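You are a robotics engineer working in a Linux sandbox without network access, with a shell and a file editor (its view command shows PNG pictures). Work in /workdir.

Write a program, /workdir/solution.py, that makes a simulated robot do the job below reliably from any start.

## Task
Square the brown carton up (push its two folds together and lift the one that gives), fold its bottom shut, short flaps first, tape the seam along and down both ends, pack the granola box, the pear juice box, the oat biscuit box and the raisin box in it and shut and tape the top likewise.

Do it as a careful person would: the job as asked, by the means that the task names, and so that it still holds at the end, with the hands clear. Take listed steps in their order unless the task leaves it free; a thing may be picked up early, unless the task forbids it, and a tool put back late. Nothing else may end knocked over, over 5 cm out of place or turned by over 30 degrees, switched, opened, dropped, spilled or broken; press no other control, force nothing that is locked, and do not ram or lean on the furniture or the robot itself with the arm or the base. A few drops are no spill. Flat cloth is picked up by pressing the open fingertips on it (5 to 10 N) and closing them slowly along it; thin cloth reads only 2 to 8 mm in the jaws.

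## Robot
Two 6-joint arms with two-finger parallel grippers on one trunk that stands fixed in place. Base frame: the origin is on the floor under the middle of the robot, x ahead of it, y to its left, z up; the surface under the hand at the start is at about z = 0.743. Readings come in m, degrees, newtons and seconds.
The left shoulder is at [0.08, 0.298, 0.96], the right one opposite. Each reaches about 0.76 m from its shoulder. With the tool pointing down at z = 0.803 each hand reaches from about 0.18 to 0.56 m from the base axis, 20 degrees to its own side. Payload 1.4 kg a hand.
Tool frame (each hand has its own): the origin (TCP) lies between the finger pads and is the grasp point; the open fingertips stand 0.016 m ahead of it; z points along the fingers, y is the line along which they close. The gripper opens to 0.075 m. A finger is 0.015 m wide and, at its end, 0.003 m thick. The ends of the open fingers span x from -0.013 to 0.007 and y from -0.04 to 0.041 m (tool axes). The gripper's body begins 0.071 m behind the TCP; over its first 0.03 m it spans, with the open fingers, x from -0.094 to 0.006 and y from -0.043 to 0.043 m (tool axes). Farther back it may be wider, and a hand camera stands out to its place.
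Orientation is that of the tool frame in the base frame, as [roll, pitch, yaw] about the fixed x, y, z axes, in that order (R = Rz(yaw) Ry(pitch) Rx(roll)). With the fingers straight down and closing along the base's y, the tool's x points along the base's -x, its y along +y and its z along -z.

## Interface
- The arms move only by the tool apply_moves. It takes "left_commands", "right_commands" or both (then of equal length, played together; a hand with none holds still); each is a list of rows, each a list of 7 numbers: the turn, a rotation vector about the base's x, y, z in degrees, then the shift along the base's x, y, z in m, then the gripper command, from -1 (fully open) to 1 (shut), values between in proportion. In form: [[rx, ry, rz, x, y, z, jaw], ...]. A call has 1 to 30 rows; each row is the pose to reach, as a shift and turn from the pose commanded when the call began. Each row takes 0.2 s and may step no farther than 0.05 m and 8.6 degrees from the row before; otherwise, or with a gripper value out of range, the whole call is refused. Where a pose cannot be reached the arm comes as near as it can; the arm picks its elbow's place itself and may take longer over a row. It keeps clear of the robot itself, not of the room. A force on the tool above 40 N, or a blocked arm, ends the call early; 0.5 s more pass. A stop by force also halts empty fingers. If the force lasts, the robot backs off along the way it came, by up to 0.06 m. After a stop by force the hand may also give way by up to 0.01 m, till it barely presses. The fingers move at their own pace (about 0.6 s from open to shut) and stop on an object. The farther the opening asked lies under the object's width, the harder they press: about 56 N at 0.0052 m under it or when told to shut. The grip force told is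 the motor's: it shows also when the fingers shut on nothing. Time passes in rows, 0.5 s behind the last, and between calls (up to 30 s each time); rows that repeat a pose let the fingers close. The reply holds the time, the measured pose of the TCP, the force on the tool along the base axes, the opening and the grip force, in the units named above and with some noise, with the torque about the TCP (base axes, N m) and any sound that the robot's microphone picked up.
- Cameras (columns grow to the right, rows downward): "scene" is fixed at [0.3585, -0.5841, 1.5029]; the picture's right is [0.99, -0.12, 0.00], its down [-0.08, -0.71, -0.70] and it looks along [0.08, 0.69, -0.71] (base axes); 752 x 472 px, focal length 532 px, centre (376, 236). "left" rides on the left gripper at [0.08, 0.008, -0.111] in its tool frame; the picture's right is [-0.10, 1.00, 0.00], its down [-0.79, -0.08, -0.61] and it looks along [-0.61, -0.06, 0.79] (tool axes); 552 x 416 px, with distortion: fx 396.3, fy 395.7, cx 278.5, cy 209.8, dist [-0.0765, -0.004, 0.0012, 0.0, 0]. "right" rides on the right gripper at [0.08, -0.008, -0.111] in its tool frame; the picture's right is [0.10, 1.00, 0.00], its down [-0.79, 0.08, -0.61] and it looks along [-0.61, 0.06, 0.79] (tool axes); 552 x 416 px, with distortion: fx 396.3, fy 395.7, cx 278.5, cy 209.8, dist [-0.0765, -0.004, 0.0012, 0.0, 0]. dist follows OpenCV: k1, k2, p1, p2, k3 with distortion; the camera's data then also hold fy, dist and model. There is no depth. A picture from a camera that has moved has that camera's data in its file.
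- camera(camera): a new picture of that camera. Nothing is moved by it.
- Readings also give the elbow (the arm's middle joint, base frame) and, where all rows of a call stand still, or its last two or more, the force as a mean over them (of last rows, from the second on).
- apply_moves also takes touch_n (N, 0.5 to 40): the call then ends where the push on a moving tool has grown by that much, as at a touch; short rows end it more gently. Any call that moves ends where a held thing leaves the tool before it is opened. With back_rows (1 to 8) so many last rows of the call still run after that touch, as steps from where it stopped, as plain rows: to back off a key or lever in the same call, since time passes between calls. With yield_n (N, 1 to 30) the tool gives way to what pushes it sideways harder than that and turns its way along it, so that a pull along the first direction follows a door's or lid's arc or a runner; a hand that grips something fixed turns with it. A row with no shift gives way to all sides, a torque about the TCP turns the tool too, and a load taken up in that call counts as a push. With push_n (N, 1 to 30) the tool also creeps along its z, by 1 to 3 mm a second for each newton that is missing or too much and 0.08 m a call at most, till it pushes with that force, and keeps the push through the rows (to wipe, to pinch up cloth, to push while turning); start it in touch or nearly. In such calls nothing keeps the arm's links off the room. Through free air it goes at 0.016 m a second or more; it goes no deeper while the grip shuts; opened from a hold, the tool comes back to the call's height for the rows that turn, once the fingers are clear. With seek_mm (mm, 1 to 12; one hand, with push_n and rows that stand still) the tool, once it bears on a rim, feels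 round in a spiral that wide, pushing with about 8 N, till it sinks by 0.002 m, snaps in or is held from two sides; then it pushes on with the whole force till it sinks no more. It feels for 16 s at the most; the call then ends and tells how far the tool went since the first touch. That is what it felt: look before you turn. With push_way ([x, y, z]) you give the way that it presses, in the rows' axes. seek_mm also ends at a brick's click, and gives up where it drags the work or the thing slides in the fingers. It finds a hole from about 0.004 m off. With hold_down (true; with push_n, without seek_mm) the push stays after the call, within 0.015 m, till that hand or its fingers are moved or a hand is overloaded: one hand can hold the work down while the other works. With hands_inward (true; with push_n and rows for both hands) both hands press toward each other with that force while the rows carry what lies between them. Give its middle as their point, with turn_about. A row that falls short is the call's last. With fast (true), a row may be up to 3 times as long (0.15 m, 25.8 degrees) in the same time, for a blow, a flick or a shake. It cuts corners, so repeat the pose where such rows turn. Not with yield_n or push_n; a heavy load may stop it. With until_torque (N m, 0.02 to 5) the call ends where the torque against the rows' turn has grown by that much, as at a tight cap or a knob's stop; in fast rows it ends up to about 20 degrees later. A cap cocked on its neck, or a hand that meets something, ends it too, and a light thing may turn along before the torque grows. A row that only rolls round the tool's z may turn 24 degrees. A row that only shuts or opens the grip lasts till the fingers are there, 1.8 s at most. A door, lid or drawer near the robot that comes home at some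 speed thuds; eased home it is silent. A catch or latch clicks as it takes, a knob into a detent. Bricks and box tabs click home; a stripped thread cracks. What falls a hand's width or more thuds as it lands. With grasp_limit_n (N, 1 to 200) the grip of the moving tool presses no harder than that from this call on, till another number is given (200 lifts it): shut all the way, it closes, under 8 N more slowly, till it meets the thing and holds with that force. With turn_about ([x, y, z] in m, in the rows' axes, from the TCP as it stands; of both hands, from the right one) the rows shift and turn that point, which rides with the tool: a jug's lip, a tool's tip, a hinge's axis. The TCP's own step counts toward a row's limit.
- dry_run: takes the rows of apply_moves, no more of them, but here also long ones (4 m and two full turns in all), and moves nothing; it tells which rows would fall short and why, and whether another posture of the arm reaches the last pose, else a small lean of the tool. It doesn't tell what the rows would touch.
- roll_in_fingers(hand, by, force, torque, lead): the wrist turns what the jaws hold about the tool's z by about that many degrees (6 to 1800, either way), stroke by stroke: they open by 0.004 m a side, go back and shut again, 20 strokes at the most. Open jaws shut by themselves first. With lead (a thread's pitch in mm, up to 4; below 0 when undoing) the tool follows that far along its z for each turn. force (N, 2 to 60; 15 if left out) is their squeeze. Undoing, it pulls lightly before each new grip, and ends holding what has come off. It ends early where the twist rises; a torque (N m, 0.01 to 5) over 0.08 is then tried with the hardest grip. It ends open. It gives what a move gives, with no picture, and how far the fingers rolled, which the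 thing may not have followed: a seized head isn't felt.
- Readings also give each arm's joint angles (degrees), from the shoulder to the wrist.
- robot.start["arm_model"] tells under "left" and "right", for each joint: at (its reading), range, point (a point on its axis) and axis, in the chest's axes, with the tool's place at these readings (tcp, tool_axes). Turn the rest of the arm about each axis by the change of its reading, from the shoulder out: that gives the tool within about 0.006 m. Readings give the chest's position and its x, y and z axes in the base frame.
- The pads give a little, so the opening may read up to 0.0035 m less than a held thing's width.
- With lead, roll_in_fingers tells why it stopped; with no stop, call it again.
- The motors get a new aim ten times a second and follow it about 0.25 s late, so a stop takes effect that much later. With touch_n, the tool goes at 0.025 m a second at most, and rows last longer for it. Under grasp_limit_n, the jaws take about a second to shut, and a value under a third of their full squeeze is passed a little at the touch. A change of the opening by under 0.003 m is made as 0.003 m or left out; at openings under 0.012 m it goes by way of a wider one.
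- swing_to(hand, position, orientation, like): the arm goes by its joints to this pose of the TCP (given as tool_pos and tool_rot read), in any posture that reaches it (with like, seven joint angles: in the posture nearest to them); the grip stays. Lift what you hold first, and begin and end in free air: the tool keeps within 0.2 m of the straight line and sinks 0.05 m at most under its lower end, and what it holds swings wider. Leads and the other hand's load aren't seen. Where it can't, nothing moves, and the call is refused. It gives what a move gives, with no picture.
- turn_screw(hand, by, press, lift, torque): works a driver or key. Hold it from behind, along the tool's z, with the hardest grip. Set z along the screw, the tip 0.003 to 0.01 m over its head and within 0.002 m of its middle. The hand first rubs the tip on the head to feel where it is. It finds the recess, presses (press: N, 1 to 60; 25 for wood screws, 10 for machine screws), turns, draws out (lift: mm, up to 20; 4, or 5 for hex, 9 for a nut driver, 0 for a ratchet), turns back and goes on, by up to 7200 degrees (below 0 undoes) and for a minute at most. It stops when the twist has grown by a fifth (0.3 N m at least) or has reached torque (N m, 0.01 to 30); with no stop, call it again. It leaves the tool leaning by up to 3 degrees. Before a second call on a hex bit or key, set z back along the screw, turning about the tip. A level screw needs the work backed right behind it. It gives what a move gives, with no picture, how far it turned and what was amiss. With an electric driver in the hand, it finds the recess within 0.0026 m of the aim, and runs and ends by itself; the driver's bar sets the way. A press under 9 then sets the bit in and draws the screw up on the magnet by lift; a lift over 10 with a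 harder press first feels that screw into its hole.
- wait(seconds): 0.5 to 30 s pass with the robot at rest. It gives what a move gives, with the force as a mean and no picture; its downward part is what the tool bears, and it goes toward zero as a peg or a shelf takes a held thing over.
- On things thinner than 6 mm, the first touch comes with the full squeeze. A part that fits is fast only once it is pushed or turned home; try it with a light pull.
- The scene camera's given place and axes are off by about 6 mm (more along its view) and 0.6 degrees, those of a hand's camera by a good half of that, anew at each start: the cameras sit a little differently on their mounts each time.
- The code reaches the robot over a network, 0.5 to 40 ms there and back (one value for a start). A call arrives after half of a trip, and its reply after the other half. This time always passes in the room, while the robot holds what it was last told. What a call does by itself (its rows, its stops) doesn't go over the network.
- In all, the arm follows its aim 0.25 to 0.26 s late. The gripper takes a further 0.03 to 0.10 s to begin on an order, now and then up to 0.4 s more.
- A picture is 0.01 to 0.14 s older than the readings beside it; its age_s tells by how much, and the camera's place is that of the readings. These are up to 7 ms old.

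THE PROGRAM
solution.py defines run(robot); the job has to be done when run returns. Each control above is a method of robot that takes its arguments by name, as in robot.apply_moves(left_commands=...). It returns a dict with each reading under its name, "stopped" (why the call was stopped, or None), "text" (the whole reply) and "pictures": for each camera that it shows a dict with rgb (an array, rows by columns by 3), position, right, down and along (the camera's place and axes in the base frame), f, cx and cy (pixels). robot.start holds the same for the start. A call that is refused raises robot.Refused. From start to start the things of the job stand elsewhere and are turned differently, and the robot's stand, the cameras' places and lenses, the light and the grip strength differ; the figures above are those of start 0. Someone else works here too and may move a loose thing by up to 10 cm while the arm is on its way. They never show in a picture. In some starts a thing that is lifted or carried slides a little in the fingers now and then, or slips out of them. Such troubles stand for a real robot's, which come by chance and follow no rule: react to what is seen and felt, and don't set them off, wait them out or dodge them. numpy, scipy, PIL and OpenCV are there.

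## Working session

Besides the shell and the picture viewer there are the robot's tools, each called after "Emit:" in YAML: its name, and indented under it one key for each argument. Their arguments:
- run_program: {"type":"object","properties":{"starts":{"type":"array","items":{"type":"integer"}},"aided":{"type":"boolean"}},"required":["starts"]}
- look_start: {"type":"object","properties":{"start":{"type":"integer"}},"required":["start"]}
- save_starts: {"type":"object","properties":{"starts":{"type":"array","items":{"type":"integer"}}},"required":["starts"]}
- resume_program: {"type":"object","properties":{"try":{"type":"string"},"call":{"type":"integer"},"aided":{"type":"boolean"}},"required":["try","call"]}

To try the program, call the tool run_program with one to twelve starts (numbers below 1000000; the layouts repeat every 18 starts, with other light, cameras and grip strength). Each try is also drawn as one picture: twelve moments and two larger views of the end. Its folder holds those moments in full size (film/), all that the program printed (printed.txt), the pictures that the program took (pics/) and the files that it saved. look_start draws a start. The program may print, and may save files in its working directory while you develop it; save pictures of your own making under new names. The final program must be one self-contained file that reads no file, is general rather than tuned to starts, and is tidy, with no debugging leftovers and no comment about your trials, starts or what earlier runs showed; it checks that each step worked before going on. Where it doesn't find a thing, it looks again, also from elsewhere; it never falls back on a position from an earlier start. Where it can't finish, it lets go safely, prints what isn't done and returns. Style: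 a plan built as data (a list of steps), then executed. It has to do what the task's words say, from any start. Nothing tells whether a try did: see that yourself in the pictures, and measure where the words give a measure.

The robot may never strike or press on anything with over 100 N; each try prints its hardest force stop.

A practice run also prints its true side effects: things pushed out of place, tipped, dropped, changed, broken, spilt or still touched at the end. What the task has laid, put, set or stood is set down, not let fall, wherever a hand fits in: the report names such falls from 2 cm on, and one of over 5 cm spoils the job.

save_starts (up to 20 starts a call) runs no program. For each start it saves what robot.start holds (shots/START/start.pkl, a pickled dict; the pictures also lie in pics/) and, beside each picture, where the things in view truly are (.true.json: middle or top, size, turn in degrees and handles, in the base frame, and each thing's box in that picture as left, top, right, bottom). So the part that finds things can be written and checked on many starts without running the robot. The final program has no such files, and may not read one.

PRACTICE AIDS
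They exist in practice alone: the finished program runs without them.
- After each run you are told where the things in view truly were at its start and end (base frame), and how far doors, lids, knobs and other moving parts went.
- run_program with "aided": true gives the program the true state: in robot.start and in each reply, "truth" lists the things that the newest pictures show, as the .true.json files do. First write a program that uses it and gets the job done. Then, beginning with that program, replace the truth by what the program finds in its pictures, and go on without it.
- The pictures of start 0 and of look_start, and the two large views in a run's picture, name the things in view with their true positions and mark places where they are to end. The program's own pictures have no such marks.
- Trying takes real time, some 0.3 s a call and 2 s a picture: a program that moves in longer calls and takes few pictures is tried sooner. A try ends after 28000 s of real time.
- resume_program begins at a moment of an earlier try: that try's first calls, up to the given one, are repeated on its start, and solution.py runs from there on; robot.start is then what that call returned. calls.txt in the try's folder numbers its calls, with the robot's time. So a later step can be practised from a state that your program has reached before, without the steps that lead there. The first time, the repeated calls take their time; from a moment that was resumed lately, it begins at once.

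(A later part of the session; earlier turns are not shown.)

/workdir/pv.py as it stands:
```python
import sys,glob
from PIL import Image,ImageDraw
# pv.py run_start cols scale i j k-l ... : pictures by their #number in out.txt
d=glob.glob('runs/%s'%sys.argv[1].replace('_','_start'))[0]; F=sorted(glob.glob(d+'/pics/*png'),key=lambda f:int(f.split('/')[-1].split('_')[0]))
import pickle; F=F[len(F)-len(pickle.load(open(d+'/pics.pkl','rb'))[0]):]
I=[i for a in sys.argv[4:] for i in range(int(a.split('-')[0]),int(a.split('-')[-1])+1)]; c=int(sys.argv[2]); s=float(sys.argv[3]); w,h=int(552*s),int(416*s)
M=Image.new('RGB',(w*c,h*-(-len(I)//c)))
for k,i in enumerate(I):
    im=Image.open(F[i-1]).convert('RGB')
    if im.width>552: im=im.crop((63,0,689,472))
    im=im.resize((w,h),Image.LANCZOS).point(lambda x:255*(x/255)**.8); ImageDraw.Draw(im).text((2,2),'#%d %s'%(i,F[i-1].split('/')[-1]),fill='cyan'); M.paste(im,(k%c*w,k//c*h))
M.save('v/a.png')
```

```bash
cd /workdir && cat src/f_bench.py src/y_plan.py src/l_boxes.py; cat lg.sh
```

```text
# ---------------------------------------------------------------- the bench: what is where

NOMINAL_TABLE = 0.74
CAMERAS = ('left', 'right', 'scene')
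SURVEY_AZIMUTHS = [(50, 45), (20, 15), (-10, -20), (-35, -55), (-60, -85), (-42, 30)]


class Bench:
    """The robot, its eyes and what they have found."""

    def __init__(self, api):
        self.robot, self.eyes = Robot(api), Eyes()
        self.things, self.table, self.carton, self.gun_home = {}, None, None, None
        self.z = NOMINAL_TABLE
        self.held = {}                             # for a thing in the jaws: the hand and its grasp
        self.packed = {}                           # the boxes in the carton, in the carton's axes
        self.tape_begun = False                    # whether the strip being laid already sticks to the right end

    def imagined(self, *boxes):
        """A copy to try things out on, with no boxes on the table but those given."""
        bench = copy.copy(self)
        bench.robot = copy.copy(self.robot)
        bench.robot.arms = {hand: copy.copy(arm) for hand, arm in self.robot.arms.items()}
        bench.things = {thing.name: thing for thing in (*self.things.values(), *boxes)
                        if thing.name not in BOXES or any(thing is box for box in boxes)}
        return bench

    def loose_boxes(self):
        return sorted((self.things[name] for name in BOXES if name in self.things),
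                      key=lambda box: norm(box.place - ARM_BASE['left']))

    def from_edge(self, points):
        """How far inside the table's outline points lie."""
        return np.min(self.table.size[:2] / 2 - np.abs((points - self.table.centre) @ self.table.R)[..., :2], axis=-1)

    def free_round(self, carton, on_table=True):
        """How far a carton stays from the things on the table and from toppling off it."""
        feet = carton.place + turned(Rz(carton.yaw), direction(np.arange(0, 360, 90)) * vec(0.07, carton.half_extent()[1], 0))
        return min(self.from_edge(feet).min() + 0.01 if on_table else 1.0,
                   distance_to(self.surroundings()[1:], carton.outline() + 0.02 * UP).min())

    def surroundings(self, *without):
        """Blocks for the table and the things on it, apart from the carton."""
        top = Block(vec(0.5, 0, self.z - 0.25), np.eye(3), vec(3, 3, 0.5), touchable=True)
        return [top] + [block for name, thing in self.things.items() if name not in without for block in thing.blocks()]

    def obstacles(self, *without):
        return self.surroundings(*without) + (self.carton.blocks() if self.carton else [])

    def view(self, camera):
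        robot = self.robot
        balls = [np.c_[arm.balls(arm.q)[:2]] for hand, arm in robot.arms.items() if hand != camera]
        opening = robot.opening(camera) if camera in SIDE else 0.0
        return self.eyes.adjust(View(camera, robot.picture(camera), opening, np.vstack(balls)))

    def trust_camera(self, hand, error):
        """A hand's camera is off because the hand is: from now on, aim the hand accordingly."""
        camera_axes = np.array([[-0.10, -0.79, -0.61], [1.0, -0.08, -0.06], [0.0, -0.61, 0.79]])
        mirror = vec(1, SIDE[hand], 1)[:, None] * vec(SIDE[hand], 1, 1)
        self.robot.arms[hand].twist = from_rotvec(camera_axes * mirror @ error[:3])

    def lookout(self, hand, target, aside=0.0):
        """A pose high above the table from which a hand's camera sees the target past its fingers."""
        azimuth = heading(target - ARM_BASE[hand]) + aside
        aims = self.robot.arms[hand].aim_at(vec(azimuth, -15, np.arange(72, 114, 3), 85, 0, 0))
        sight = unit(target - aims.p - aims.R @ CAMERA)
        return aims[np.argmax(np.sum(sight * (aims.R @ vec(-0.48, 0, 0.88)), axis=-1))]

    def resting(self, hand):
        return self.lookout(hand, vec(0.45, 0.45 * SIDE[hand], self.z))

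    def tour(self, obstacles):
        """Pictures of the whole table, each time from slightly different places."""
        robot, views, aside = self.robot, [], self.robot.random.uniform(-5, 5)
        for azimuths in SURVEY_AZIMUTHS:
            robot.travel(obstacles, 0.0, **{hand: robot.arms[hand].aim_at(vec(azimuth + aside, -8, 103, 85, 0, 0))
                                            for hand, azimuth in zip(SIDE, azimuths)})
            views += [self.view(hand) for hand in SIDE] + [self.view('scene') for _ in range(azimuths[1] in (45, -85))]
        return views

    def survey(self):
        """Look the whole table over, and learn how the cameras and the hands are off."""
        self.eyes = Eyes()
        things, self.table = self.eyes.survey(self.tour(self.obstacles()), self.z)
        missing = [name for name in (FLAT, GUN, *BOXES) if name not in things]
        if missing:
            raise Failed(f'not found: {", ".join(missing)}')
        flat = things.pop(FLAT)
        self.things, self.z, self.gun_home = things, flat.place[2], things[GUN]
        self.carton = Carton(flat.place, wrap(flat.yaw + 90))
        for hand in SIDE:
            self.trust_camera(hand, self.eyes.error[hand])

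    def fit_carton(self, views, guess, doubt):
        if not guess.flat:
            return guess.fitted(views, doubt, self.eyes.doubt(views))
        (flat,), fit = self.eyes.fit_things(views, [Thing(FLAT, guess.place, guess.yaw - 90)], doubt[:2])
        return replace(guess, place=flat.place, yaw=flat.yaw + 90), fit

    def glance(self, doubt, guesses=None, flaps=()):
        """Find the carton in pictures taken from where the hands are; the flaps named may stand at any angle."""
        def best(*attempts):
            results.extend(self.fit_carton(views, *attempt) for attempt in attempts)
            return max(results, key=lambda result: result[1].evidence * result[1].support)

        views, results = [self.view(camera) for camera in CAMERAS], []
        guesses = guesses or [self.carton]
        carton, fit = best(*((guess, doubt) for guess in guesses))
        if fit.support < (0.6 if carton.flat else 0.45):
            carton, fit = best(*((replace(guesses[0], place=guesses[0].place + vec(x, y, 0), yaw=guesses[0].yaw + turn),
                                  (0.025, 10, *doubt[2:]))
                                 for x, y, turn in itertools.product((-0.07, 0, 0.07), (-0.07, 0, 0.07), (-20, 0, 20))))
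        for name in flaps:
            carton, fit = best(*((carton.folded(**{name: angle}), (0.004, 1, 1, 5)) for angle in np.arange(-15.0, 91, 15)))
        if fit.support < 0.38:
            raise Failed('the carton does not look as expected')
        self.carton = replace(carton, place=carton.place * LEVEL + self.z * UP)
        for view, error in zip(views, fit.errors):
            view.correct(error)
        return views, fit

    def look(self, doubt=(0.02, 6, 2, 6), guesses=None, flaps=(), opening=FULL_OPENING):
        """Draw both hands back and find the carton."""
        self.robot.travel(self.obstacles(), opening, **{hand: self.lookout(hand, self.carton.centre) for hand in SIDE})
        return self.glance(doubt, guesses, flaps)

    def spot(self, name, views):
        """Whether a thing is found in some pictures."""
        known = self.things[name]
        for view in views:
            view.ignore(self.carton.panels()[:0 if self.carton.flat else None])
        thing = self.eyes.locate(views, name, self.z, known)
        if thing:
            self.things[name] = Thing(name, thing.place * LEVEL + self.z * UP,
                                      known.yaw + wrap(thing.yaw - known.yaw, 360 if name == GUN else 180))
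        print('   spot', name, errs_of(self))
        return thing is not None

    def search(self, name):
        """Look for a thing all over the table."""
        if not self.spot(name, self.tour(self.obstacles(name))):
            raise Failed(f'the {name} is not found')


# ---------------------------------------------------------------- the plan

ATTEMPTS = 8


def back_off(bench, hand):
    """Draw a hand out of whatever it is at, always toward more room."""
    robot = bench.robot
    obstacles = bench.surroundings(*bench.held) + (bench.carton.blocks(solid=False) if bench.carton else [])
    aims = [robot.aim(hand).shifted(ZERO)]
    ways = unit(vec(*combinations((-1, 0, 1), (-1, 0, 1), (0.1, 1))))
    for _ in range(8):
        options = aims[-1].shifted(0.025 * ways)
        spare = robot.comfort(hand, [(options, obstacles, robot.arms[OTHER[hand]].q)])
        best = np.argmax(spare + 0.01 * ways @ (UP - options.R[:, 2]) - (robot.arms[hand].joints(options)[1] < 0))
        if robot.arms[hand].joints(options[best])[1] < 0:
            break
        aims.append(options[best])
        if spare[best] > 0.055:
            break
    robot.relax(hand)
    robot.move(step=0.012, **{hand: aims})


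def recover(bench):
    """After a mishap: draw back, put down what is still held, and find what has moved."""
    for hand in SIDE:
        back_off(bench, hand)
    for name, (hand, grasp) in list(bench.held.items()):
        if sits_in_jaws(bench, hand, name):
            put_down(bench, hand, grasp, bench.things[name])
        else:
            let_go(bench, name)
            bench.search(name)
    if bench.carton:
        unsure = [name for name, angle in bench.carton.flaps.items() if angle < 75 and not bench.carton.tip]
        bench.look(guesses=[bench.carton, bench.carton.sprung()], flaps=unsure)


def look_round(bench):
    bench.survey()


def clear_hands(bench):
    bench.robot.travel(bench.obstacles(), FULL_OPENING, **{hand: bench.resting(hand) for hand in SIDE})


PLAN = [('look the table over', look_round),
        ('square the carton up', square_up),
        ('stand it up, bottom uppermost', stand_up),
        ('fold the short bottom flaps', fold_short_flaps),
        ('fold the long bottom flaps', fold_long_flaps),
        ('tape the bottom', tape_seam),
        ('turn the carton over', turn_over),
        *(('pack a box', pack_a_box) for _ in BOXES),
        ('fold the short top flaps', fold_short_flaps),
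        ('fold the long top flaps', fold_long_flaps),
        ('tape the top', tape_seam),
        ('put the tape gun back', put_gun_back),
        ('draw the hands clear', clear_hands)]


def works(bench, what, action):
    try:
        action(bench)
    except (Failed, bench.robot.api.Refused) as mishap:
        print(f'{what}: {mishap}')
        return False
    return True


def carry_out(bench, what, action):
    for _ in range(ATTEMPTS):
        if works(bench, what, action):
            return True
        if not any(works(bench, 'recover', recover) for _ in range(3)):
            break
    return False


def run(robot):
    bench = Bench(robot)
    for i, step in enumerate(PLAN):
        if not carry_out(bench, *step):
            works(bench, *PLAN[-1])
            print('Not done:', '; '.join(what for what, _ in PLAN[i:-1]))
            return


# ---------------------------------------------------------------- moving the boxes on the table

BOX_LEAN, BOX_OFFSET = combinations((0, 10, 20, 25, 30, 35, 40, 45), (-0.015, 0, 0.015))


def box_grasps(name):
    """Grasps across a box's width, the fingers leaning toward its x."""
    return Grasp(vec(BOX_OFFSET, 0, max(SIZE[name][2] - 0.008, 0.021)), Ry(180 - BOX_LEAN))


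def both_ways(box):
    return [box, replace(box, yaw=box.yaw + 180)]


def ease_of_grasps(bench, box):
    return ease_of(bench, 'left', box, box_grasps(box.name))


def free_spots(bench, box, x, y, yaw):
    """How far a box would stay from all other things and from the table's edge at each of many poses."""
    along, across = combinations(np.linspace(-0.5, 0.5, 5), (-0.5, 0, 0.5))
    points = vec(x, y, bench.z + 0.01)[:, None] + turned(Rz(yaw)[..., None, :, :], vec(along, across, 0) * SIZE[box.name])
    others = bench.surroundings(box.name)[1:] + [bench.carton.footprint()]
    return np.minimum(distance_to(others, points), 3 * bench.from_edge(points)).min(axis=-1)


def drags_for(bench, box):
    """Ways to slide a box with fingertips on its top, as (goal, hand, aim); first those that leave it easiest to grasp."""
    dip, roll, swivel = combinations((30, 40, 50, 60), (-70, -35, 0, 35, 70), (-20, 0, 20))
    obstacles, options = bench.obstacles(box.name), []
    for length, azimuth in zip(*combinations((0.04, 0.08, 0.12, 0.16, 0.2, 0.25), range(0, 360, 20))):
        shift = length * direction(azimuth)
        x, y, _ = (box.place + np.linspace(0, 1, 8)[:, None] * shift).T
        gaps = free_spots(bench, box, x, y, box.yaw)
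        if gaps.min() < min(0.01, gaps[0] - 0.002) or gaps[-1] < 0.01:
            continue
        goal = replace(box, place=box.place + shift)
        merit = min(max(ease_of_grasps(bench, way).max() for way in both_ways(goal)), ENOUGH) - length / 100
        for hand in SIDE:
            outward = unit((box.place - ARM_BASE[hand]) * LEVEL)
            aims = Aim(box.at(SIZE[box.name] * (UP - 0.2 * outward @ Rz(box.yaw))), slant(heading(outward) + swivel, dip, roll))
            spare = bench.robot.comfort(hand, [(aims.shifted(by), obstacles) for by in (0.04 * UP, ZERO, shift / 2, shift)], 0.0)
            best = np.argmax(np.minimum(spare, ENOUGH) + (dip - np.abs(roll) / 5 - np.abs(swivel)) / 10000)
            if spare[best] > 0.004:
                options.append((merit + min(spare[best], ENOUGH) + dip[best] / 10000, goal, hand, aims[best]))
    return [option[1:] for option in sorted(options, key=lambda option: -option[0])]


def drag_box(bench, goal, hand, aim):
    robot, box = bench.robot, bench.things[goal.name]
    shift = goal.place - box.place
    start = aim.shifted(confirm(bench, hand, box.name).place - box.place)
    robot.travel(bench.obstacles(), 0.0, **{hand: start.shifted(0.04 * UP)})
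    robot.settle(hand)
    robot.move(step=0.005, **{hand: [start.shifted(0.004 * UP), start.shifted(-0.002 * UP, -3 * UP)]})
    robot.move(step=0.012, **{hand: aim.shifted(shift - 0.002 * UP, unit(shift) - 3 * UP)})
    robot.move(**{hand: aim.shifted(shift + 0.04 * UP)})
    bench.things[box.name] = goal
    look_at(bench, hand, box.name)


def carry_for(bench, box, suits):
    """How the left hand can carry a box to a place that suits, as (the box, grasp, goal); None where it cannot."""
    ease = [ease_of_grasps(bench, way) for way in both_ways(box)]
    x, y, aside = combinations(np.arange(0.2, 0.72, 0.025), np.arange(-0.15, 0.7, 0.02), range(-60, 91, 30))
    reach = vec(x, y, 0) - ARM_BASE['left'] * LEVEL
    gaps = free_spots(bench, box, x, y, heading(reach) + aside)
    merit = (3 * np.minimum(gaps, 0.04) + np.minimum(y, 0.27) - np.maximum(np.abs(norm(reach) - 0.42), 0.08)
             - np.abs(aside) / 2000 - 0.1 * norm(vec(x, y, bench.z) - box.place))
    for i in [i for i in np.argsort(-merit) if gaps[i] > 0.02][:400 if np.max(ease) > 0.004 else 0]:
        goal = Thing(box.name, vec(x[i], y[i], bench.z), heading(reach[i]) + aside[i])
        spare = np.minimum(ease, ease_of_grasps(bench, goal) - 0.005)
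        if spare.max() > 0.004 and suits(goal):
            way, best = np.unravel_index(np.argmax(np.minimum(spare, ENOUGH) - np.abs(BOX_OFFSET) / 5 - BOX_LEAN / 30000), spare.shape)
            return both_ways(box)[way], box_grasps(box.name)[best], goal
    return None


def move_box(bench, name, suits):
    """Bring a box to where suits(box) holds, if possible within easy reach of the left hand; tells whether it is there."""
    for _ in range(4):
        box = bench.things[name]
        if carry := carry_for(bench, box, suits):
            bench.things[name], grasp, goal = carry
            pick_up(bench, 'left', name, grasp)
            put_down(bench, 'left', grasp, goal)
            return True
        drags = drags_for(bench, box)
        within_grasp = max(ease_of_grasps(bench, way).max() for way in both_ways(box)) > 0.004
        drag = next(itertools.chain((drag for drag in drags[:6] if suits(drag[0]) or carry_for(bench, drag[0], suits)),
                                    (drag for drag in drags[6:] if suits(drag[0])), () if within_grasp else drags), None)
        if drag is None:
            return False
        drag_box(bench, *drag)
        if suits(bench.things[name]):
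            return True
    return False
#!/bin/bash
# lg.sh run_start : compact log
cut -c1-210 runs/${1/_/_start}/out.txt | sed 's/  */ /g; s/ felt \[/ f[/; s/ trim \[/ t[/; s/ moved \[/ m[/; s/ miss \[/ [/g; s/^ roll (/ (/; s/\[ /[/g; s/\. / /g; s/\.\]/]/g; s/the force on the tool passed.*/FORCE/'
```

```bash
cd /workdir && ls runs/086_start3/pics | head -60 | tr '\n' ' '; python3 pv.py 086_3 3 0.75 30-32 57-59
```

```text
000_left.json 000_left.png 000_right.json 000_right.png 000_scene.json 000_scene.png 002_left.json 002_left.png 003_right.json 003_right.png 004_scene.json 004_scene.png 006_left.json 006_left.png 007_right.json 007_right.png 009_left.json 009_left.png 010_right.json 010_right.png 013_left.json 013_left.png 014_right.json 014_right.png 016_left.json 016_left.png 017_right.json 017_right.png 018_scene.json 018_scene.png 021_left.json 021_left.png 022_right.json 022_right.png 025_left.json 025_left.png 026_scene.json 026_scene.png 031_left.json 031_left.png 032_right.json 032_right.png 033_scene.json 033_scene.png 036_left.json 036_left.png 037_scene.json 037_scene.png 046_left.json 046_left.png 047_scene.json 047_scene.png 049_right.json 049_right.png 050_scene.json 050_scene.png 059_right.json 059_right.png 060_scene.json 060_scene.png 
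```

View /workdir/v/a.png

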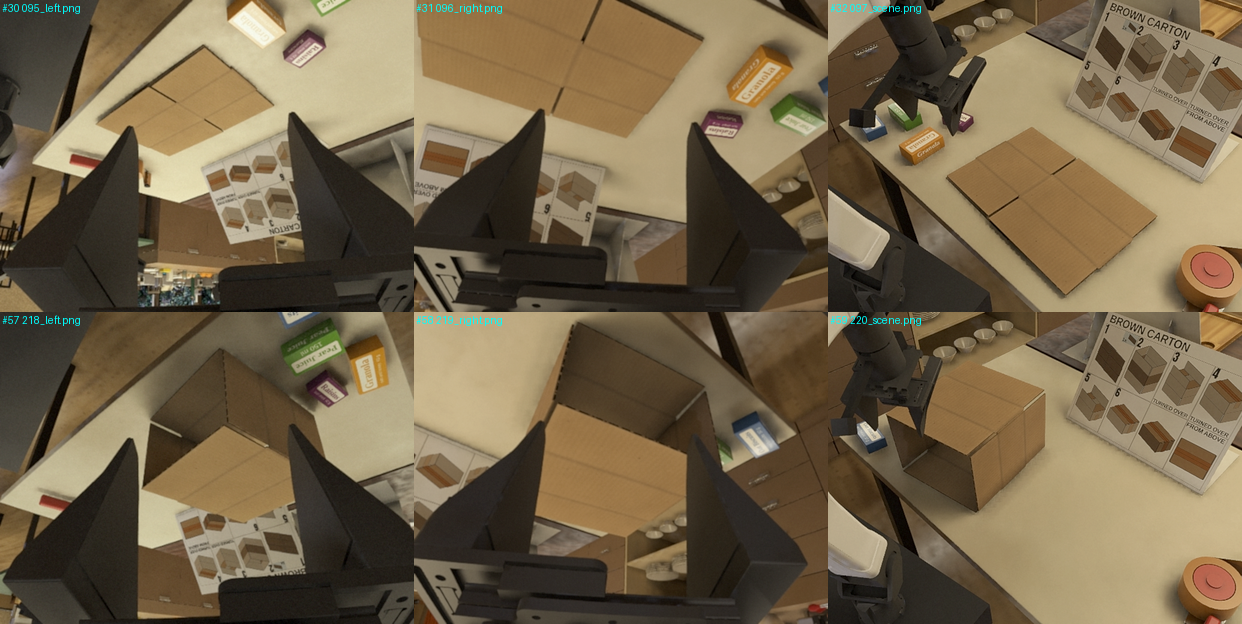

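```bash
cd /workdir && cat dev/harness.py; cat dev/st.py
```

```text
# ---- experiment harness
import os as _os, pickle as _pk, io as _io, contextlib as _cl, traceback as _tb, time as _time, zlib as _zl
np.set_printoptions(precision=3, suppress=True, linewidth=170)
def freeze(x):
    if isinstance(x,dict): return {k:freeze(v) for k,v in x.items() if k not in ('api','pictures') and not callable(v)}
    if isinstance(x,(list,tuple)): return type(x)(freeze(v) for v in x)
    if type(x).__name__ in ('Bench','Robot','Arm','Aim','Eyes','Thing','Carton','Block','View','Fit','Grasp'): return {'__c':type(x).__name__,**freeze({k:v for k,v in vars(x).items() if k not in ('tones','free')})}
    return x
def thaw(x):
    if isinstance(x,(list,tuple)): return type(x)(thaw(v) for v in x)
    if not isinstance(x,dict): return x
    d={k:thaw(v) for k,v in x.items() if k!='__c'}
    if '__c' not in x: return d
    o=object.__new__(globals()[x['__c']]); vars(o).update(d); return o
class Spy:
    """logs calls, keeps truth"""
    def __init__(s,api):
        s.api=api; s.Refused=api.Refused; s.start=api.start; s.T={}; s.fresh={}; s.now={}; s.log=[]; s.bot=None; s.verbose=False; s.pics=[]; s.looks=[]; s.fake=type(api).__name__=='Fake'
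        if 'left_tool_pos' not in s.start: s.start=api.wait(seconds=0.5)
        s.note(s.start); s.t=s.start['time_s']
    def note(s,r):
        s.fresh={x['name']:x for x in r.get('truth') or []}; s.T.update(s.fresh)
    def camera(s,**k):
        r=s.api.camera(**k); s.note(r); s.now.update(s.fresh); s.pics.append([k['camera'],s.t,dict(s.fresh)]); return r
    def __getattr__(s,n):
        def f(**k):
            r=getattr(s.api,n)(**k); s.t=r.get('time_s',s.t); s.now={}
            ex=[l for l in r['text'].split('\n') if not l.startswith(('left_','right_','chest','time_s','left joints','right joints','stops so far'))]
            if ex and 'heard: rip' not in ex[0]: print('   !! %.1f'%s.t,n,ex)
            if n=='apply_moves' and s.verbose and not s.fake:
                for h in SIDE:
                    if h+'_commands' in k:
                        a=s.bot.arms[h]; R=Rotation.from_euler('xyz',r[h+'_tool_rot'],degrees=True).as_matrix(); p=vec(*r[h+'_tool_pos']); q=inverse(h,p,R)[0]; p=p+R@a.twist@a.aim.point
                        print('  t=%.1f'%s.t,h[0],p,'err',((p-a.aim.p)*1000).round(),'F',np.round(r[h+'_wrist_force']),'op',r[h+'_opening'])
            return r
        return f
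def mark(B,name):
    a=B.robot.api; a.log.append((name,a.t,_pk.dumps((freeze(B),a.T)))); print('== mark',name,a.t,'cpu %.0f'%(_time.process_time()-_T0))
def truth_of(T,c):
    """true centre (xy), yaw, skew near the believed carton c"""
    g=lambda n:T.get('brown carton'+n); P=lambda n:vec(*g(n)['centre']); o={}
    for a,b in (('',' back wall'),(' left wall',' right wall')):
        if g(a) and g(b): o['p']=(P(a)+P(b))/2
    for n in (' left wall',' right wall'):
        if g(n) and 'now' in g(n): o['wall']=g(n)['now']
    if g(' back wall') and 'wall' not in o: o['wall']=180-g(' back wall')['now']
    for n in (' front top flap',' back top flap',' front bottom flap',' back bottom flap'):
        if g(n) and 'axis' in g(n): o['yaw']=c.yaw+wrap(heading(vec(*g(n)['axis']))-90-c.yaw,180)
    if 'p' not in o and 'yaw' in o:
        for n in (' left wall',' right wall'):
            if g(n): d=direction(o['yaw']+90); o['p']=P(n)-d*np.sign((P(n)-c.centre)@d)*0.12
    return o
def flaps_of(T): return ' '.join('%s=%g'%(''.join(w[0] for w in n.split()[2:4]),round(t['now'])) for n,t in sorted(T.items()) if 'now' in t and abs(t['now'])>1.5 and 'flap' in n)
def report(B,fit=None):
    a=B.robot.api; c=B.carton; o=truth_of(a.now,c)
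    print('   %s#%d t=%.0f'%('see' if fit else 'peek',len(a.pics),a.t),*((c.place[:2],'yaw %.0f skew %.0f'%(c.yaw,c.skew),' '.join('%s%.0f'%(k[0],v) for k,v in c.flaps.items()),'sup %.2f/%d'%(fit.support,fit.evidence)) if fit else ()),
          '| err',((c.centre-o['p'])*1000).round() if 'p' in o else '?','%.0f'%(c.yaw-o['yaw']) if 'yaw' in o else '?','wall',o.get('wall'),flaps_of(a.now))
def peek(B,*cams):
    if B.robot.api.fake: return
    for c in cams or ('scene',): B.view(c)
    report(B)
_view=Bench.view
def _v(B,camera):
    v=_view(B,camera); a=B.robot.api; a.pics[-1].append(dict(op=B.robot.opening(camera) if camera in SIDE else 0,balls=v.balls,white=B.eyes.white[camera].copy(),error=B.eyes.error[camera].copy(),carton=freeze(B.carton),things=freeze(B.things))); return v
Bench.view=_v
_glance=Bench.glance
def _g(B,*a,**k):
    api=B.robot.api
    if api.fake: return [],Fit(0,np.zeros((3,6)),1,100)
    api.looks.append((len(api.pics),freeze((B.carton,a,k)))); fit=None
    try: views,fit=_glance(B,*a,**k)
    finally: report(B,fit)
    return views,fit
Bench.glance=_g
def errs_of(B):
    T=B.robot.api.T; o=[]
    for n,t in B.things.items():
        x=T.get({GUN:'red tape gun'}.get(n,n))
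        if x: o.append('%s %.0f,%.0f,%.0f'%(n[:4],*(t.place-vec(*x['centre']))[:2]*1000,wrap(t.yaw-x['yaw'],180 if 'box' in n else 360)))
    return ' | '.join(o)+''.join(' | z %.0f'%((B.z-x['foot_top_z'][0])*1000) for n,x in T.items() if 'pear' in n)
def run(api):
    global _T0; _T0=_time.process_time()
    spy=Spy(api); B=Bench(spy); f=_io.StringIO(); done=None
    if 'STATE' in globals():
        done,blob=STATE; S,T=_pk.loads(_zl.decompress(blob)); spy.T={**T,**spy.T}; old=thaw(S)
        for h in SIDE: vars(B.robot.arms[h]).update(vars(old.robot.arms[h]))
        del old.robot; vars(old).pop('stations',0); vars(B).update(vars(old))
    spy.bot=B.robot
    if spy.fake: api.prepare(B)
    with _cl.redirect_stdout(f):
        try: main(B,done)
        except Exception: print(''.join([l[:170]+'\n' for l in _tb.format_exc().splitlines() if l.strip(' ~^')][-7:]))
        mark(B,'end')
    if spy.fake: print(f.getvalue()[-int(_os.environ.get('V',1500)):] if 'V' in _os.environ or 'Error' in f.getvalue() or 'Failed' in f.getvalue() else 'kinematics ok, cpu %.0f'%(_time.process_time()-_T0)); return
    open('out.txt','w').write(f.getvalue()); _pk.dump(spy.log,open('log.pkl','wb')); _pk.dump((spy.pics,spy.looks),open('pics.pkl','wb'))
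NAMES='survey square stand shorts longs tape flip pack1 pack2 pack3 pack4 shorts2 longs2 tape2 home clear'.split()
def main(B,done):
    for n,step in list(zip(NAMES,PLAN))[NAMES.index(done)+1 if done in NAMES else 0:]:
        if not carry_out(B,*step): print('GAVE UP (Failed) at',n); break
        mark(B,n)
        if n=='survey': print(errs_of(B),{h:to_rotvec(a.twist).round(1) for h,a in B.robot.arms.items()}); report(B)
        if n==globals().get('UNTIL'): break

def roller_report(r,m,miss):
    B=r.bench; a=B.robot.api
    if a.fake: return
    if m[2]%90==0: B.view('left'); B.view('scene')
    R=B.carton.R; o=truth_of(a.now,B.carton); mm=lambda v:(v@R*1000).round().astype(int); g=a.now.get('red tape gun'); p,Rr=B.robot.reading('right')
    print('   roll',m,'miss',mm(miss),'felt',mm(r.felt),'trim',mm(r.trim),'moved',mm(o['p']-B.carton.centre) if 'p' in o else '','%.0f'%(o.get('yaw',np.nan)-B.carton.yaw),
          'gun',mm(vec(*g['centre'])-p-Rr@B.robot.arms['right'].twist@TAPING.in_tool(vec(0,0,.029))) if g else '',' '.join(x for x in flaps_of(a.now).split() if x[-3:]!='=90'),B.robot.heard[getattr(r,'n',0):].replace('heard:','')); r.n=len(B.robot.heard)
def felt(r,h):
    a=r.arms[h]; q=inverse(h,*r.reading(h))[0]; lag=inverse(h,a.command.p,a.command.R)[0]-q
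    J=np.array([lean_for(h,q,e,a.aim.point) for e in np.eye(3)]).T
    return np.linalg.lstsq(J/friction(q)[:,None],lag/friction(q),rcond=None)[0]
def tips(B,*x):
    c=B.carton; o=truth_of(B.robot.api.now,c); p0=o.get('p',c.centre); r=B.robot
    if not r.api.fake: print('      ',np.round(x,1),' | '.join('%s at %s miss %s F %s'%(h[0],(((r.place(h)-p0)@c.R-UP*HEIGHT/2)*1000).round(),((r.place(h)-r.aim(h).p)@c.R*1000).round(),(felt(r,h)@c.R).round(1)) for h in SIDE))

def packed_report(B):
    T=B.robot.api.now
    print('     packed:',*['%s %s yaw %.0f tilt %s |'%(n[:4],((vec(*T[n]['centre'])-B.carton.centre)@B.carton.R*1000).round(),wrap(T[n]['yaw']-B.carton.yaw-90,180),T[n].get('tilt')) for n in B.packed if n in T])

def traced(name,say,after=False):
    f=globals()[name]
    def g(*a,**k):
        if not after: print('  >',name,say(*a))
        r=f(*a,**k)
        if after: print('  >',name,say(r,*a))
        return r
    globals()[name]=g
_at=lambda t:'(%.2f %.2f %.0f)'%(*t.place[:2],t.yaw)
_gr=lambda g:'off %.3f dip %.0f'%(g.p[0],np.degrees(np.arcsin(-g.R[2,2])))
traced('choose_station',lambda r,B,u,f,s:'%s -> %s spare %.3f %s'%(_at(B.carton),_at(r[0]),f(B.imagined(),r[0]),s or ''),True)
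traced('plan_shift',lambda r,B,g:'%s -> %s'%(_at(B.carton),_at(r[1][-1])),True)
traced('drag_box',lambda B,b,h,a:'%s %s -> %s %s z %s nx %.2f'%(b.name,_at(B.things[b.name]),_at(b),h,a.R[:,2].round(2),a.R[2,0]))
traced('pick_up',lambda B,h,n,g:'%s %s %s'%(n,_at(B.things[n]),_gr(g)))
traced('pinch_flap',lambda B,h,b,p:'%s at %s z %s x %s'%(h,((p.p-B.carton.centre)@B.carton.R*1000).round(),(p.R[:,2]@B.carton.R).round(2),(p.R[:,0]@B.carton.R).round(2)))
traced('put_down',lambda B,h,g,t:_at(t))
_recover=recover
def recover(B):
    a=B.robot.api; k=sum(n.startswith('fail') for n,*_ in a.log)+1
    mark(B,'fail%d'%k); _recover(B); mark(B,'rec%d'%k)
import pickle,glob,solution as S
from solution import *
exec(open('dev/fake.py').read())
def state(run,name):
    d=glob.glob('runs/%s*'%run)[0]; n=int(d.split('start')[1]); L=[x for x in pickle.load(open(d+'/log.pkl','rb')) if x[0]==name][-1]
    f=Fake(n,L); B=Bench(f); St,T=pickle.loads(L[2]); old=thaw(St)
    for h in SIDE: vars(B.robot.arms[h]).update(vars(old.robot.arms[h]))
    del old.robot; vars(B).update(vars(old)); f.prepare(B); return B,T
exec(open('dev/draw.py').read())
VAR=sorted([n for n in pickle.load(open('dev/maps.pkl','rb')) if n!=24],key=lambda n:(n%18,n))
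def fresh(n):
    f=Fake(n); B=Bench(Spy(f)); B.robot.api.bot=B.robot; f.prepare(B); B.survey(); return B
```

```bash
cd /workdir && ./lg.sh 086_4 | grep -v "locate\|^ spot\|^ lag" | head -36; echo ======; ./lg.sh 086_6 | grep -v "locate\|^ spot\|^ lag" | sed -n '1,75p'
```

```text
== mark survey 16.2 cpu 6
gran 3,-8,-0 | pear 5,-8,0 | oat 5,-9,1 | rais 6,-11,-11 | z 2 {'left': array([0.9, 1.5, 2.3]), 'right': array([0.3, 0.1, 1.3])}
 peek#14 t=16 | err [-0 -8 -2] -1 wall 2.0 
 > choose_station (0.52 -0.37 10) -> (0.45 -0.20 0) spare 0.017 
 > pick_up granola box (0.44 -0.02 293) off 0.000 dip 80
 > put_down (0.47 0.23 -10)
 > pick_up pear juice box (0.53 0.09 49) off 0.000 dip 70
 > put_down (0.60 0.21 -9)
 > choose_station (0.52 -0.37 10) -> (0.39 -0.32 0) spare 0.006 ('oat biscuit box',)
 > plan_shift (0.52 -0.37 10) -> (0.39 -0.32 0)
 see#21 t=108 [0.392 -0.319] yaw -0 skew -88 n0 f0 l0 r0 sup 0.79/116 | err [-1 -8 -0] -0 wall 2.0 
 see#24 t=154 [0.391 -0.264] yaw -2 skew -88 n0 f0 l0 r0 sup 0.76/101 | err [1 -9 -0] -1 wall 2.0 
square the carton up: the carton springs back
== mark fail1 153.9 cpu 28
 see#27 t=162 [0.39 -0.265] yaw -2 skew -88 n0 f0 l0 r0 sup 0.78/109 | err [-0 -10 -0] -0 wall 2.0 
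== mark rec1 161.6 cpu 28
 > choose_station (0.39 -0.26 -2) -> (0.39 -0.26 -2) spare 0.006 
 see#30 t=208 [0.391 -0.114] yaw -0 skew -0 n-1 f-0 l-1 r-1 sup 0.62/136 | err [-0 -5 2] -0 wall 89.8 
== mark square 207.6 cpu 29
 > choose_station (0.39 -0.11 -0) -> (0.45 -0.07 0) spare 0.026 
stand it up, bottom uppermost: there is no place on the table for this work
== mark fail2 207.6 cpu 31
 see#33 t=217 [0.392 -0.116] yaw -0 skew -0 n-1 f-0 l-1 r2 sup 0.59/136 | err [1 -8 2] -0 wall 89.8 
== mark rec2 217.3 cpu 32
 > choose_station (0.39 -0.12 -0) -> (0.45 -0.07 0) spare 0.026 
stand it up, bottom uppermost: there is no place on the table for this work
== mark fail3 217.3 cpu 34
 see#36 t=228 [0.393 -0.114] yaw -1 skew 0 n-2 f1 l1 r-1 sup 0.60/139 | err [2 -5 2] -1 wall 89.8 
== mark rec3 227.5 cpu 35
 > choose_station (0.39 -0.11 -1) -> (0.45 -0.07 0) spare 0.026 
stand it up, bottom uppermost: there is no place on the table for this work
== mark fail4 227.5 cpu 37
 see#39 t=238 [0.392 -0.116] yaw -0 skew -0 n-1 f-1 l-1 r3 sup 0.60/140 | err [1 -8 2] -0 wall 89.8 
== mark rec4 237.6 cpu 38
 > choose_station (0.39 -0.12 -0) -> (0.45 -0.07 0) spare 0.026 
stand it up, bottom uppermost: there is no place on the table for this work
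======
== mark survey 17.7 cpu 7
gran -1,6,0 | pear -2,5,0 | oat -1,8,-0 | rais -2,6,0 | tape 4,5,0 | z -4 {'left': array([-1.2, 0.2, 1.4]), 'right': array([2 , 0 , 0.8])}
 peek#14 t=18 | err [-3 4 -6] 0 wall 2.0 
 > choose_station (0.41 -0.17 7) -> (0.41 -0.17 7) spare 0.012 
 > pick_up pear juice box (0.35 0.11 -14) off 0.000 dip 90
 > put_down (0.40 0.27 -35)
 > pick_up granola box (0.47 0.14 349) off 0.000 dip 80
 > put_down (0.55 0.21 -10)
 see#21 t=111 [0.386 -0.004] yaw 8 skew 0 n-2 f-1 l-1 r-1 sup 0.59/145 | err [-3 3 -4] 0 wall 89.9 
== mark square 111.0 cpu 8
 > choose_station (0.39 -0.00 8) -> (0.39 -0.00 8) spare 0.012 
 > pinch_flap right at [87 60 114] z [-0.19 0.5 -0.84] x [-0.11 -0.87 -0.49]
 see#24 t=133 [0.358 -0.001] yaw 13 skew -4 n1 f-1 l-2 r1 sup 0.56/146 | err [1 4 -5] -0 wall 85.8 
== mark stand 133.4 cpu 9
 > choose_station (0.36 -0.00 13) -> (0.36 -0.00 13) spare 0.014 
 > pinch_flap right at [-10 122 120] z [0.64 -0 -0.77] x [-0.77 -0 -0.64]
 peek#26 t=147 | err [-4 0 -5] -1 wall 89.2 lb=50
 [] l at [-42 391 130] [-3 3 -1] F [-0.4 -0.2 0 ] | r at [-14 68 39] [0 1 1] F [-2.1 -2.7 3 ]
 see#29 t=155 [0.362 0.005] yaw 15 skew -1 n2 f-0 l25 r-0 sup 0.55/148 | err [0 2 -5] 0 wall 88.5 lb=25
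 > choose_station (0.36 0.00 15) -> (0.36 0.00 15) spare 0.017 
 > pinch_flap right at [-10 -122 120] z [0.5 0 -0.87] x [-0.87 -0 -0.5 ]
 peek#31 t=168 | err [3 -4 -5] -0 wall 89.8 lb=25 rb=50
 [] l at [-27 382 129] [-3 3 -1] F [-0.3 -0.1 0.6] | r at [-10 -73 39] [-2 -2 1] F [0.2 1.6 1.6]
 see#34 t=176 [0.357 0.014] yaw 16 skew -1 n1 f-1 l25 r24 sup 0.51/129 | err [-2 5 -5] 1 wall 89.4 lb=25 rb=25
 > choose_station (0.36 0.01 16) -> (0.43 -0.06 0) spare 0.049 
 > plan_shift (0.36 0.01 16) -> (0.43 -0.06 0)
 see#37 t=194 [0.428 -0.053] yaw -1 skew 1 n2 f-1 l26 r25 sup 0.51/132 | err [-3 6 -5] 1 wall 90.9 lb=25 rb=25
 peek#39 t=198 | err [-3 6 -5] 1 wall 90.9 lb=25 rb=25
 peek#41 t=202 | err [-15 2 -4] 1 wall 89.3 bt=7 fb=7 ft=-6 lb=93 rb=96
 [] l at [-33 75 4] [14 -1 23] F [2 -3.1 -10.3] | r at [-34 -73 0] [15 -2 20] F [0.8 1.6 -8.9]
 peek#44 t=209 | err [-9 2 -9] 2 wall 90.1 bt=-4 fb=59 lb=96 rb=92
 see#47 t=218 [0.417 -0.037] yaw -3 skew -0 n28 f-1 l85 r86 sup 0.55/131 | err [2 4 -5] 0 wall 90.1 fb=29 ft=2 lb=85 rb=85
== mark shorts 217.8 cpu 14
 > choose_station (0.42 -0.04 -3) -> (0.45 -0.15 48) spare 0.016 
 > plan_shift (0.42 -0.04 -3) -> (0.45 -0.15 30)
 see#50 t=240 [0.446 -0.143] yaw 30 skew 0 n31 f-2 l84 r86 sup 0.62/132 | err [2 6 -5] 0 wall 90.1 fb=29 lb=85 rb=85
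 > plan_shift (0.45 -0.14 30) -> (0.45 -0.15 36)
 see#53 t=264 [0.448 -0.144] yaw 36 skew 0 n31 f-1 l83 r86 sup 0.60/128 | err [2 6 -5] 0 wall 90.0 fb=28 lb=85 rb=85
 > plan_shift (0.45 -0.14 36) -> (0.45 -0.15 40)
 see#56 t=287 [0.447 -0.146] yaw 40 skew -0 n30 f-1 l83 r86 sup 0.64/145 | err [3 5 -5] -0 wall 90.0 fb=28 lb=85 rb=85
 peek#58 t=297 | err [-2 1 -5] 0 wall 90.0 fb=44 ft=2 lb=87 rb=87
 [43.6 4 64.9] l at [88 3 -8] [-3 1 -3] F [-3.6 -0.9 -1.1] | r at [-39 1 50] [5 -1 2] F [5 -0.1 -6 ]
 peek#60 t=299 | err [-2 1 -5] 0 wall 90.0 fb=55 ft=2 lb=88 rb=88
 [53.9 4 61.6] l at [88 3 -8] [-2 1 -3] F [-2.5 -1.1 -1.1] | r at [-30 1 39] [7 -1 6] F [4.1 -0.2 -6.8]
 peek#62 t=300 | err [-2 1 -5] 0 wall 90.0 fb=62 ft=2 lb=88 rb=88
 [60.9 4.3 58.9] l at [88 3 -8] [-2 1 -3] F [-1.8 -1.1 -1 ] | r at [-26 1 31] [8 -2 10] F [4.4 -0.2 -8.4]
 peek#65 t=305 | err [-4 -0 -5] 0 wall 90.0 fb=90 ft=2 lb=90 rb=90
 [] l at [104 2 10] [1 -0 -5] F [0.3 2.1 0.4] | r at [-26 2 -4] [-0 -1 -2] F [1.9 -0.1 -11.5]
 see#68 t=313 [0.44 -0.146] yaw 42 skew -1 n48 f-0 l87 r88 sup 0.62/135 | err [2 4 -5] 0 wall 89.9 fb=48 ft=2 lb=87 rb=87
 > choose_station (0.44 -0.15 42) -> (0.44 -0.15 42) spare 0.020 
 > pinch_flap left at [87 15 123] z [-0 -0.77 -0.64] x [0 0.64 -0.77]
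 peek#70 t=325 | err [7 11 -12] 3 wall 89.9 bb=44 fb=48 lb=87 rb=87
 [] l at [35 13 50] [-8 -5 15] F [0.8 0.9 2.4] | r at [-290 -29 124] [-4 0 0] F [0 0.4 -0.4]
 see#73 t=332 [0.439 -0.147] yaw 40 skew -0 n47 f22 l85 r89 sup 0.62/129 | err [1 3 -5] -0 wall 89.9 bb=22 fb=48 lb=87 rb=87
 peek#75 t=343 | err [1 4 -5] -0 wall 89.8 bb=22 fb=67 lb=88 rb=88
 [64.6 4 66.3] l at [88 5 -9] [-6 2 -4] F [-1.9 -0.9 -0.7] | r at [-24 2 27] [1 -0 -4] F [3.2 0.1 -5.3]
 peek#77 t=348 | err [-3 -0 -4] -0 wall 89.8 bb=22 fb=90 lb=90 rb=90
 [] l at [71 2 72] [-0 0 1] F [-0.1 0.1 -1.3] | r at [-26 3 -2] [-0 2 -2] F [3 -0.6 -13 ]
 peek#79 t=350 | err [-3 -1 -4] -0 wall 89.8 bb=38 fb=90 lb=90 rb=90
 [30.7 4.4 66.1] l at [49 0 60] [0 -0 5] F [-4.4 -1.3 -3.8] | r at [-24 3 -2] [1 2 -1] F [5.9 -0.6 -12.2]
 peek#81 t=351 | err [-3 -1 -4] -0 wall 89.8 bb=42 fb=90 lb=90 rb=90
 [34 5.6 64 ] l at [46 0 57] [3 -1 11] F [-4.6 -2.6 -4.9] | r at [-24 3 -2] [1 2 -1] F [5.4 -0.6 -12.2]
 peek#83 t=352 | err [-3 -1 -4] -0 wall 89.8 bb=47 fb=90 lb=90 rb=90
 [38.1 6.6 62.8] l at [43 -0 53] [1 -1 11] F [-4.8 -2.1 -5.5] | r at [-24 3 -2] [1 2 -1] F [6.1 -0.6 -12.2]
 peek#85 t=353 | err [-3 -1 -4] -0 wall 89.8 bb=55 fb=90 lb=90 rb=90
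 [44.5 7 62.7] l at [38 -0 47] [-1 -1 9] F [-4.5 -1.1 -6.2] | r at [-24 3 -2] [1 2 -1] F [6 -0.6 -11.7]
 peek#87 t=354 | err [-3 -1 -4] -0 wall 89.8 bb=69 fb=90 lb=90 rb=90
 [56 6.1 62.7] l at [29 3 35] [-6 2 3] F [-3.4 -0.6 -6.3] | r at [-24 3 -2] [1 2 -1] F [5.5 -0.6 -11.7]
 peek#90 t=359 | err [1 2 -5] -0 wall 89.8 bb=90 fb=90 lb=90 rb=90
 [] l at [22 -3 10] [-1 -4 12] F [-0.6 -1.3 -12.3] | r at [-27 2 -3] [-2 0 -2] F [-2.3 0 -6.3]
 see#93 t=366 [0.434 -0.15 ] yaw 41 skew -1 n50 f51 l88 r89 sup 0.61/124 | err [1 4 -5] 0 wall 89.7 bb=50 fb=52 ft=2 lb=88 rb=88
== mark longs 365.6 cpu 23
 > choose_station (0.43 -0.15 41) -> (0.43 -0.15 41) spare 0.015 
 > pick_up tape gun (0.48 -0.52 17) off -0.080 dip 80
 > put_down (0.40 -0.52 20)
```

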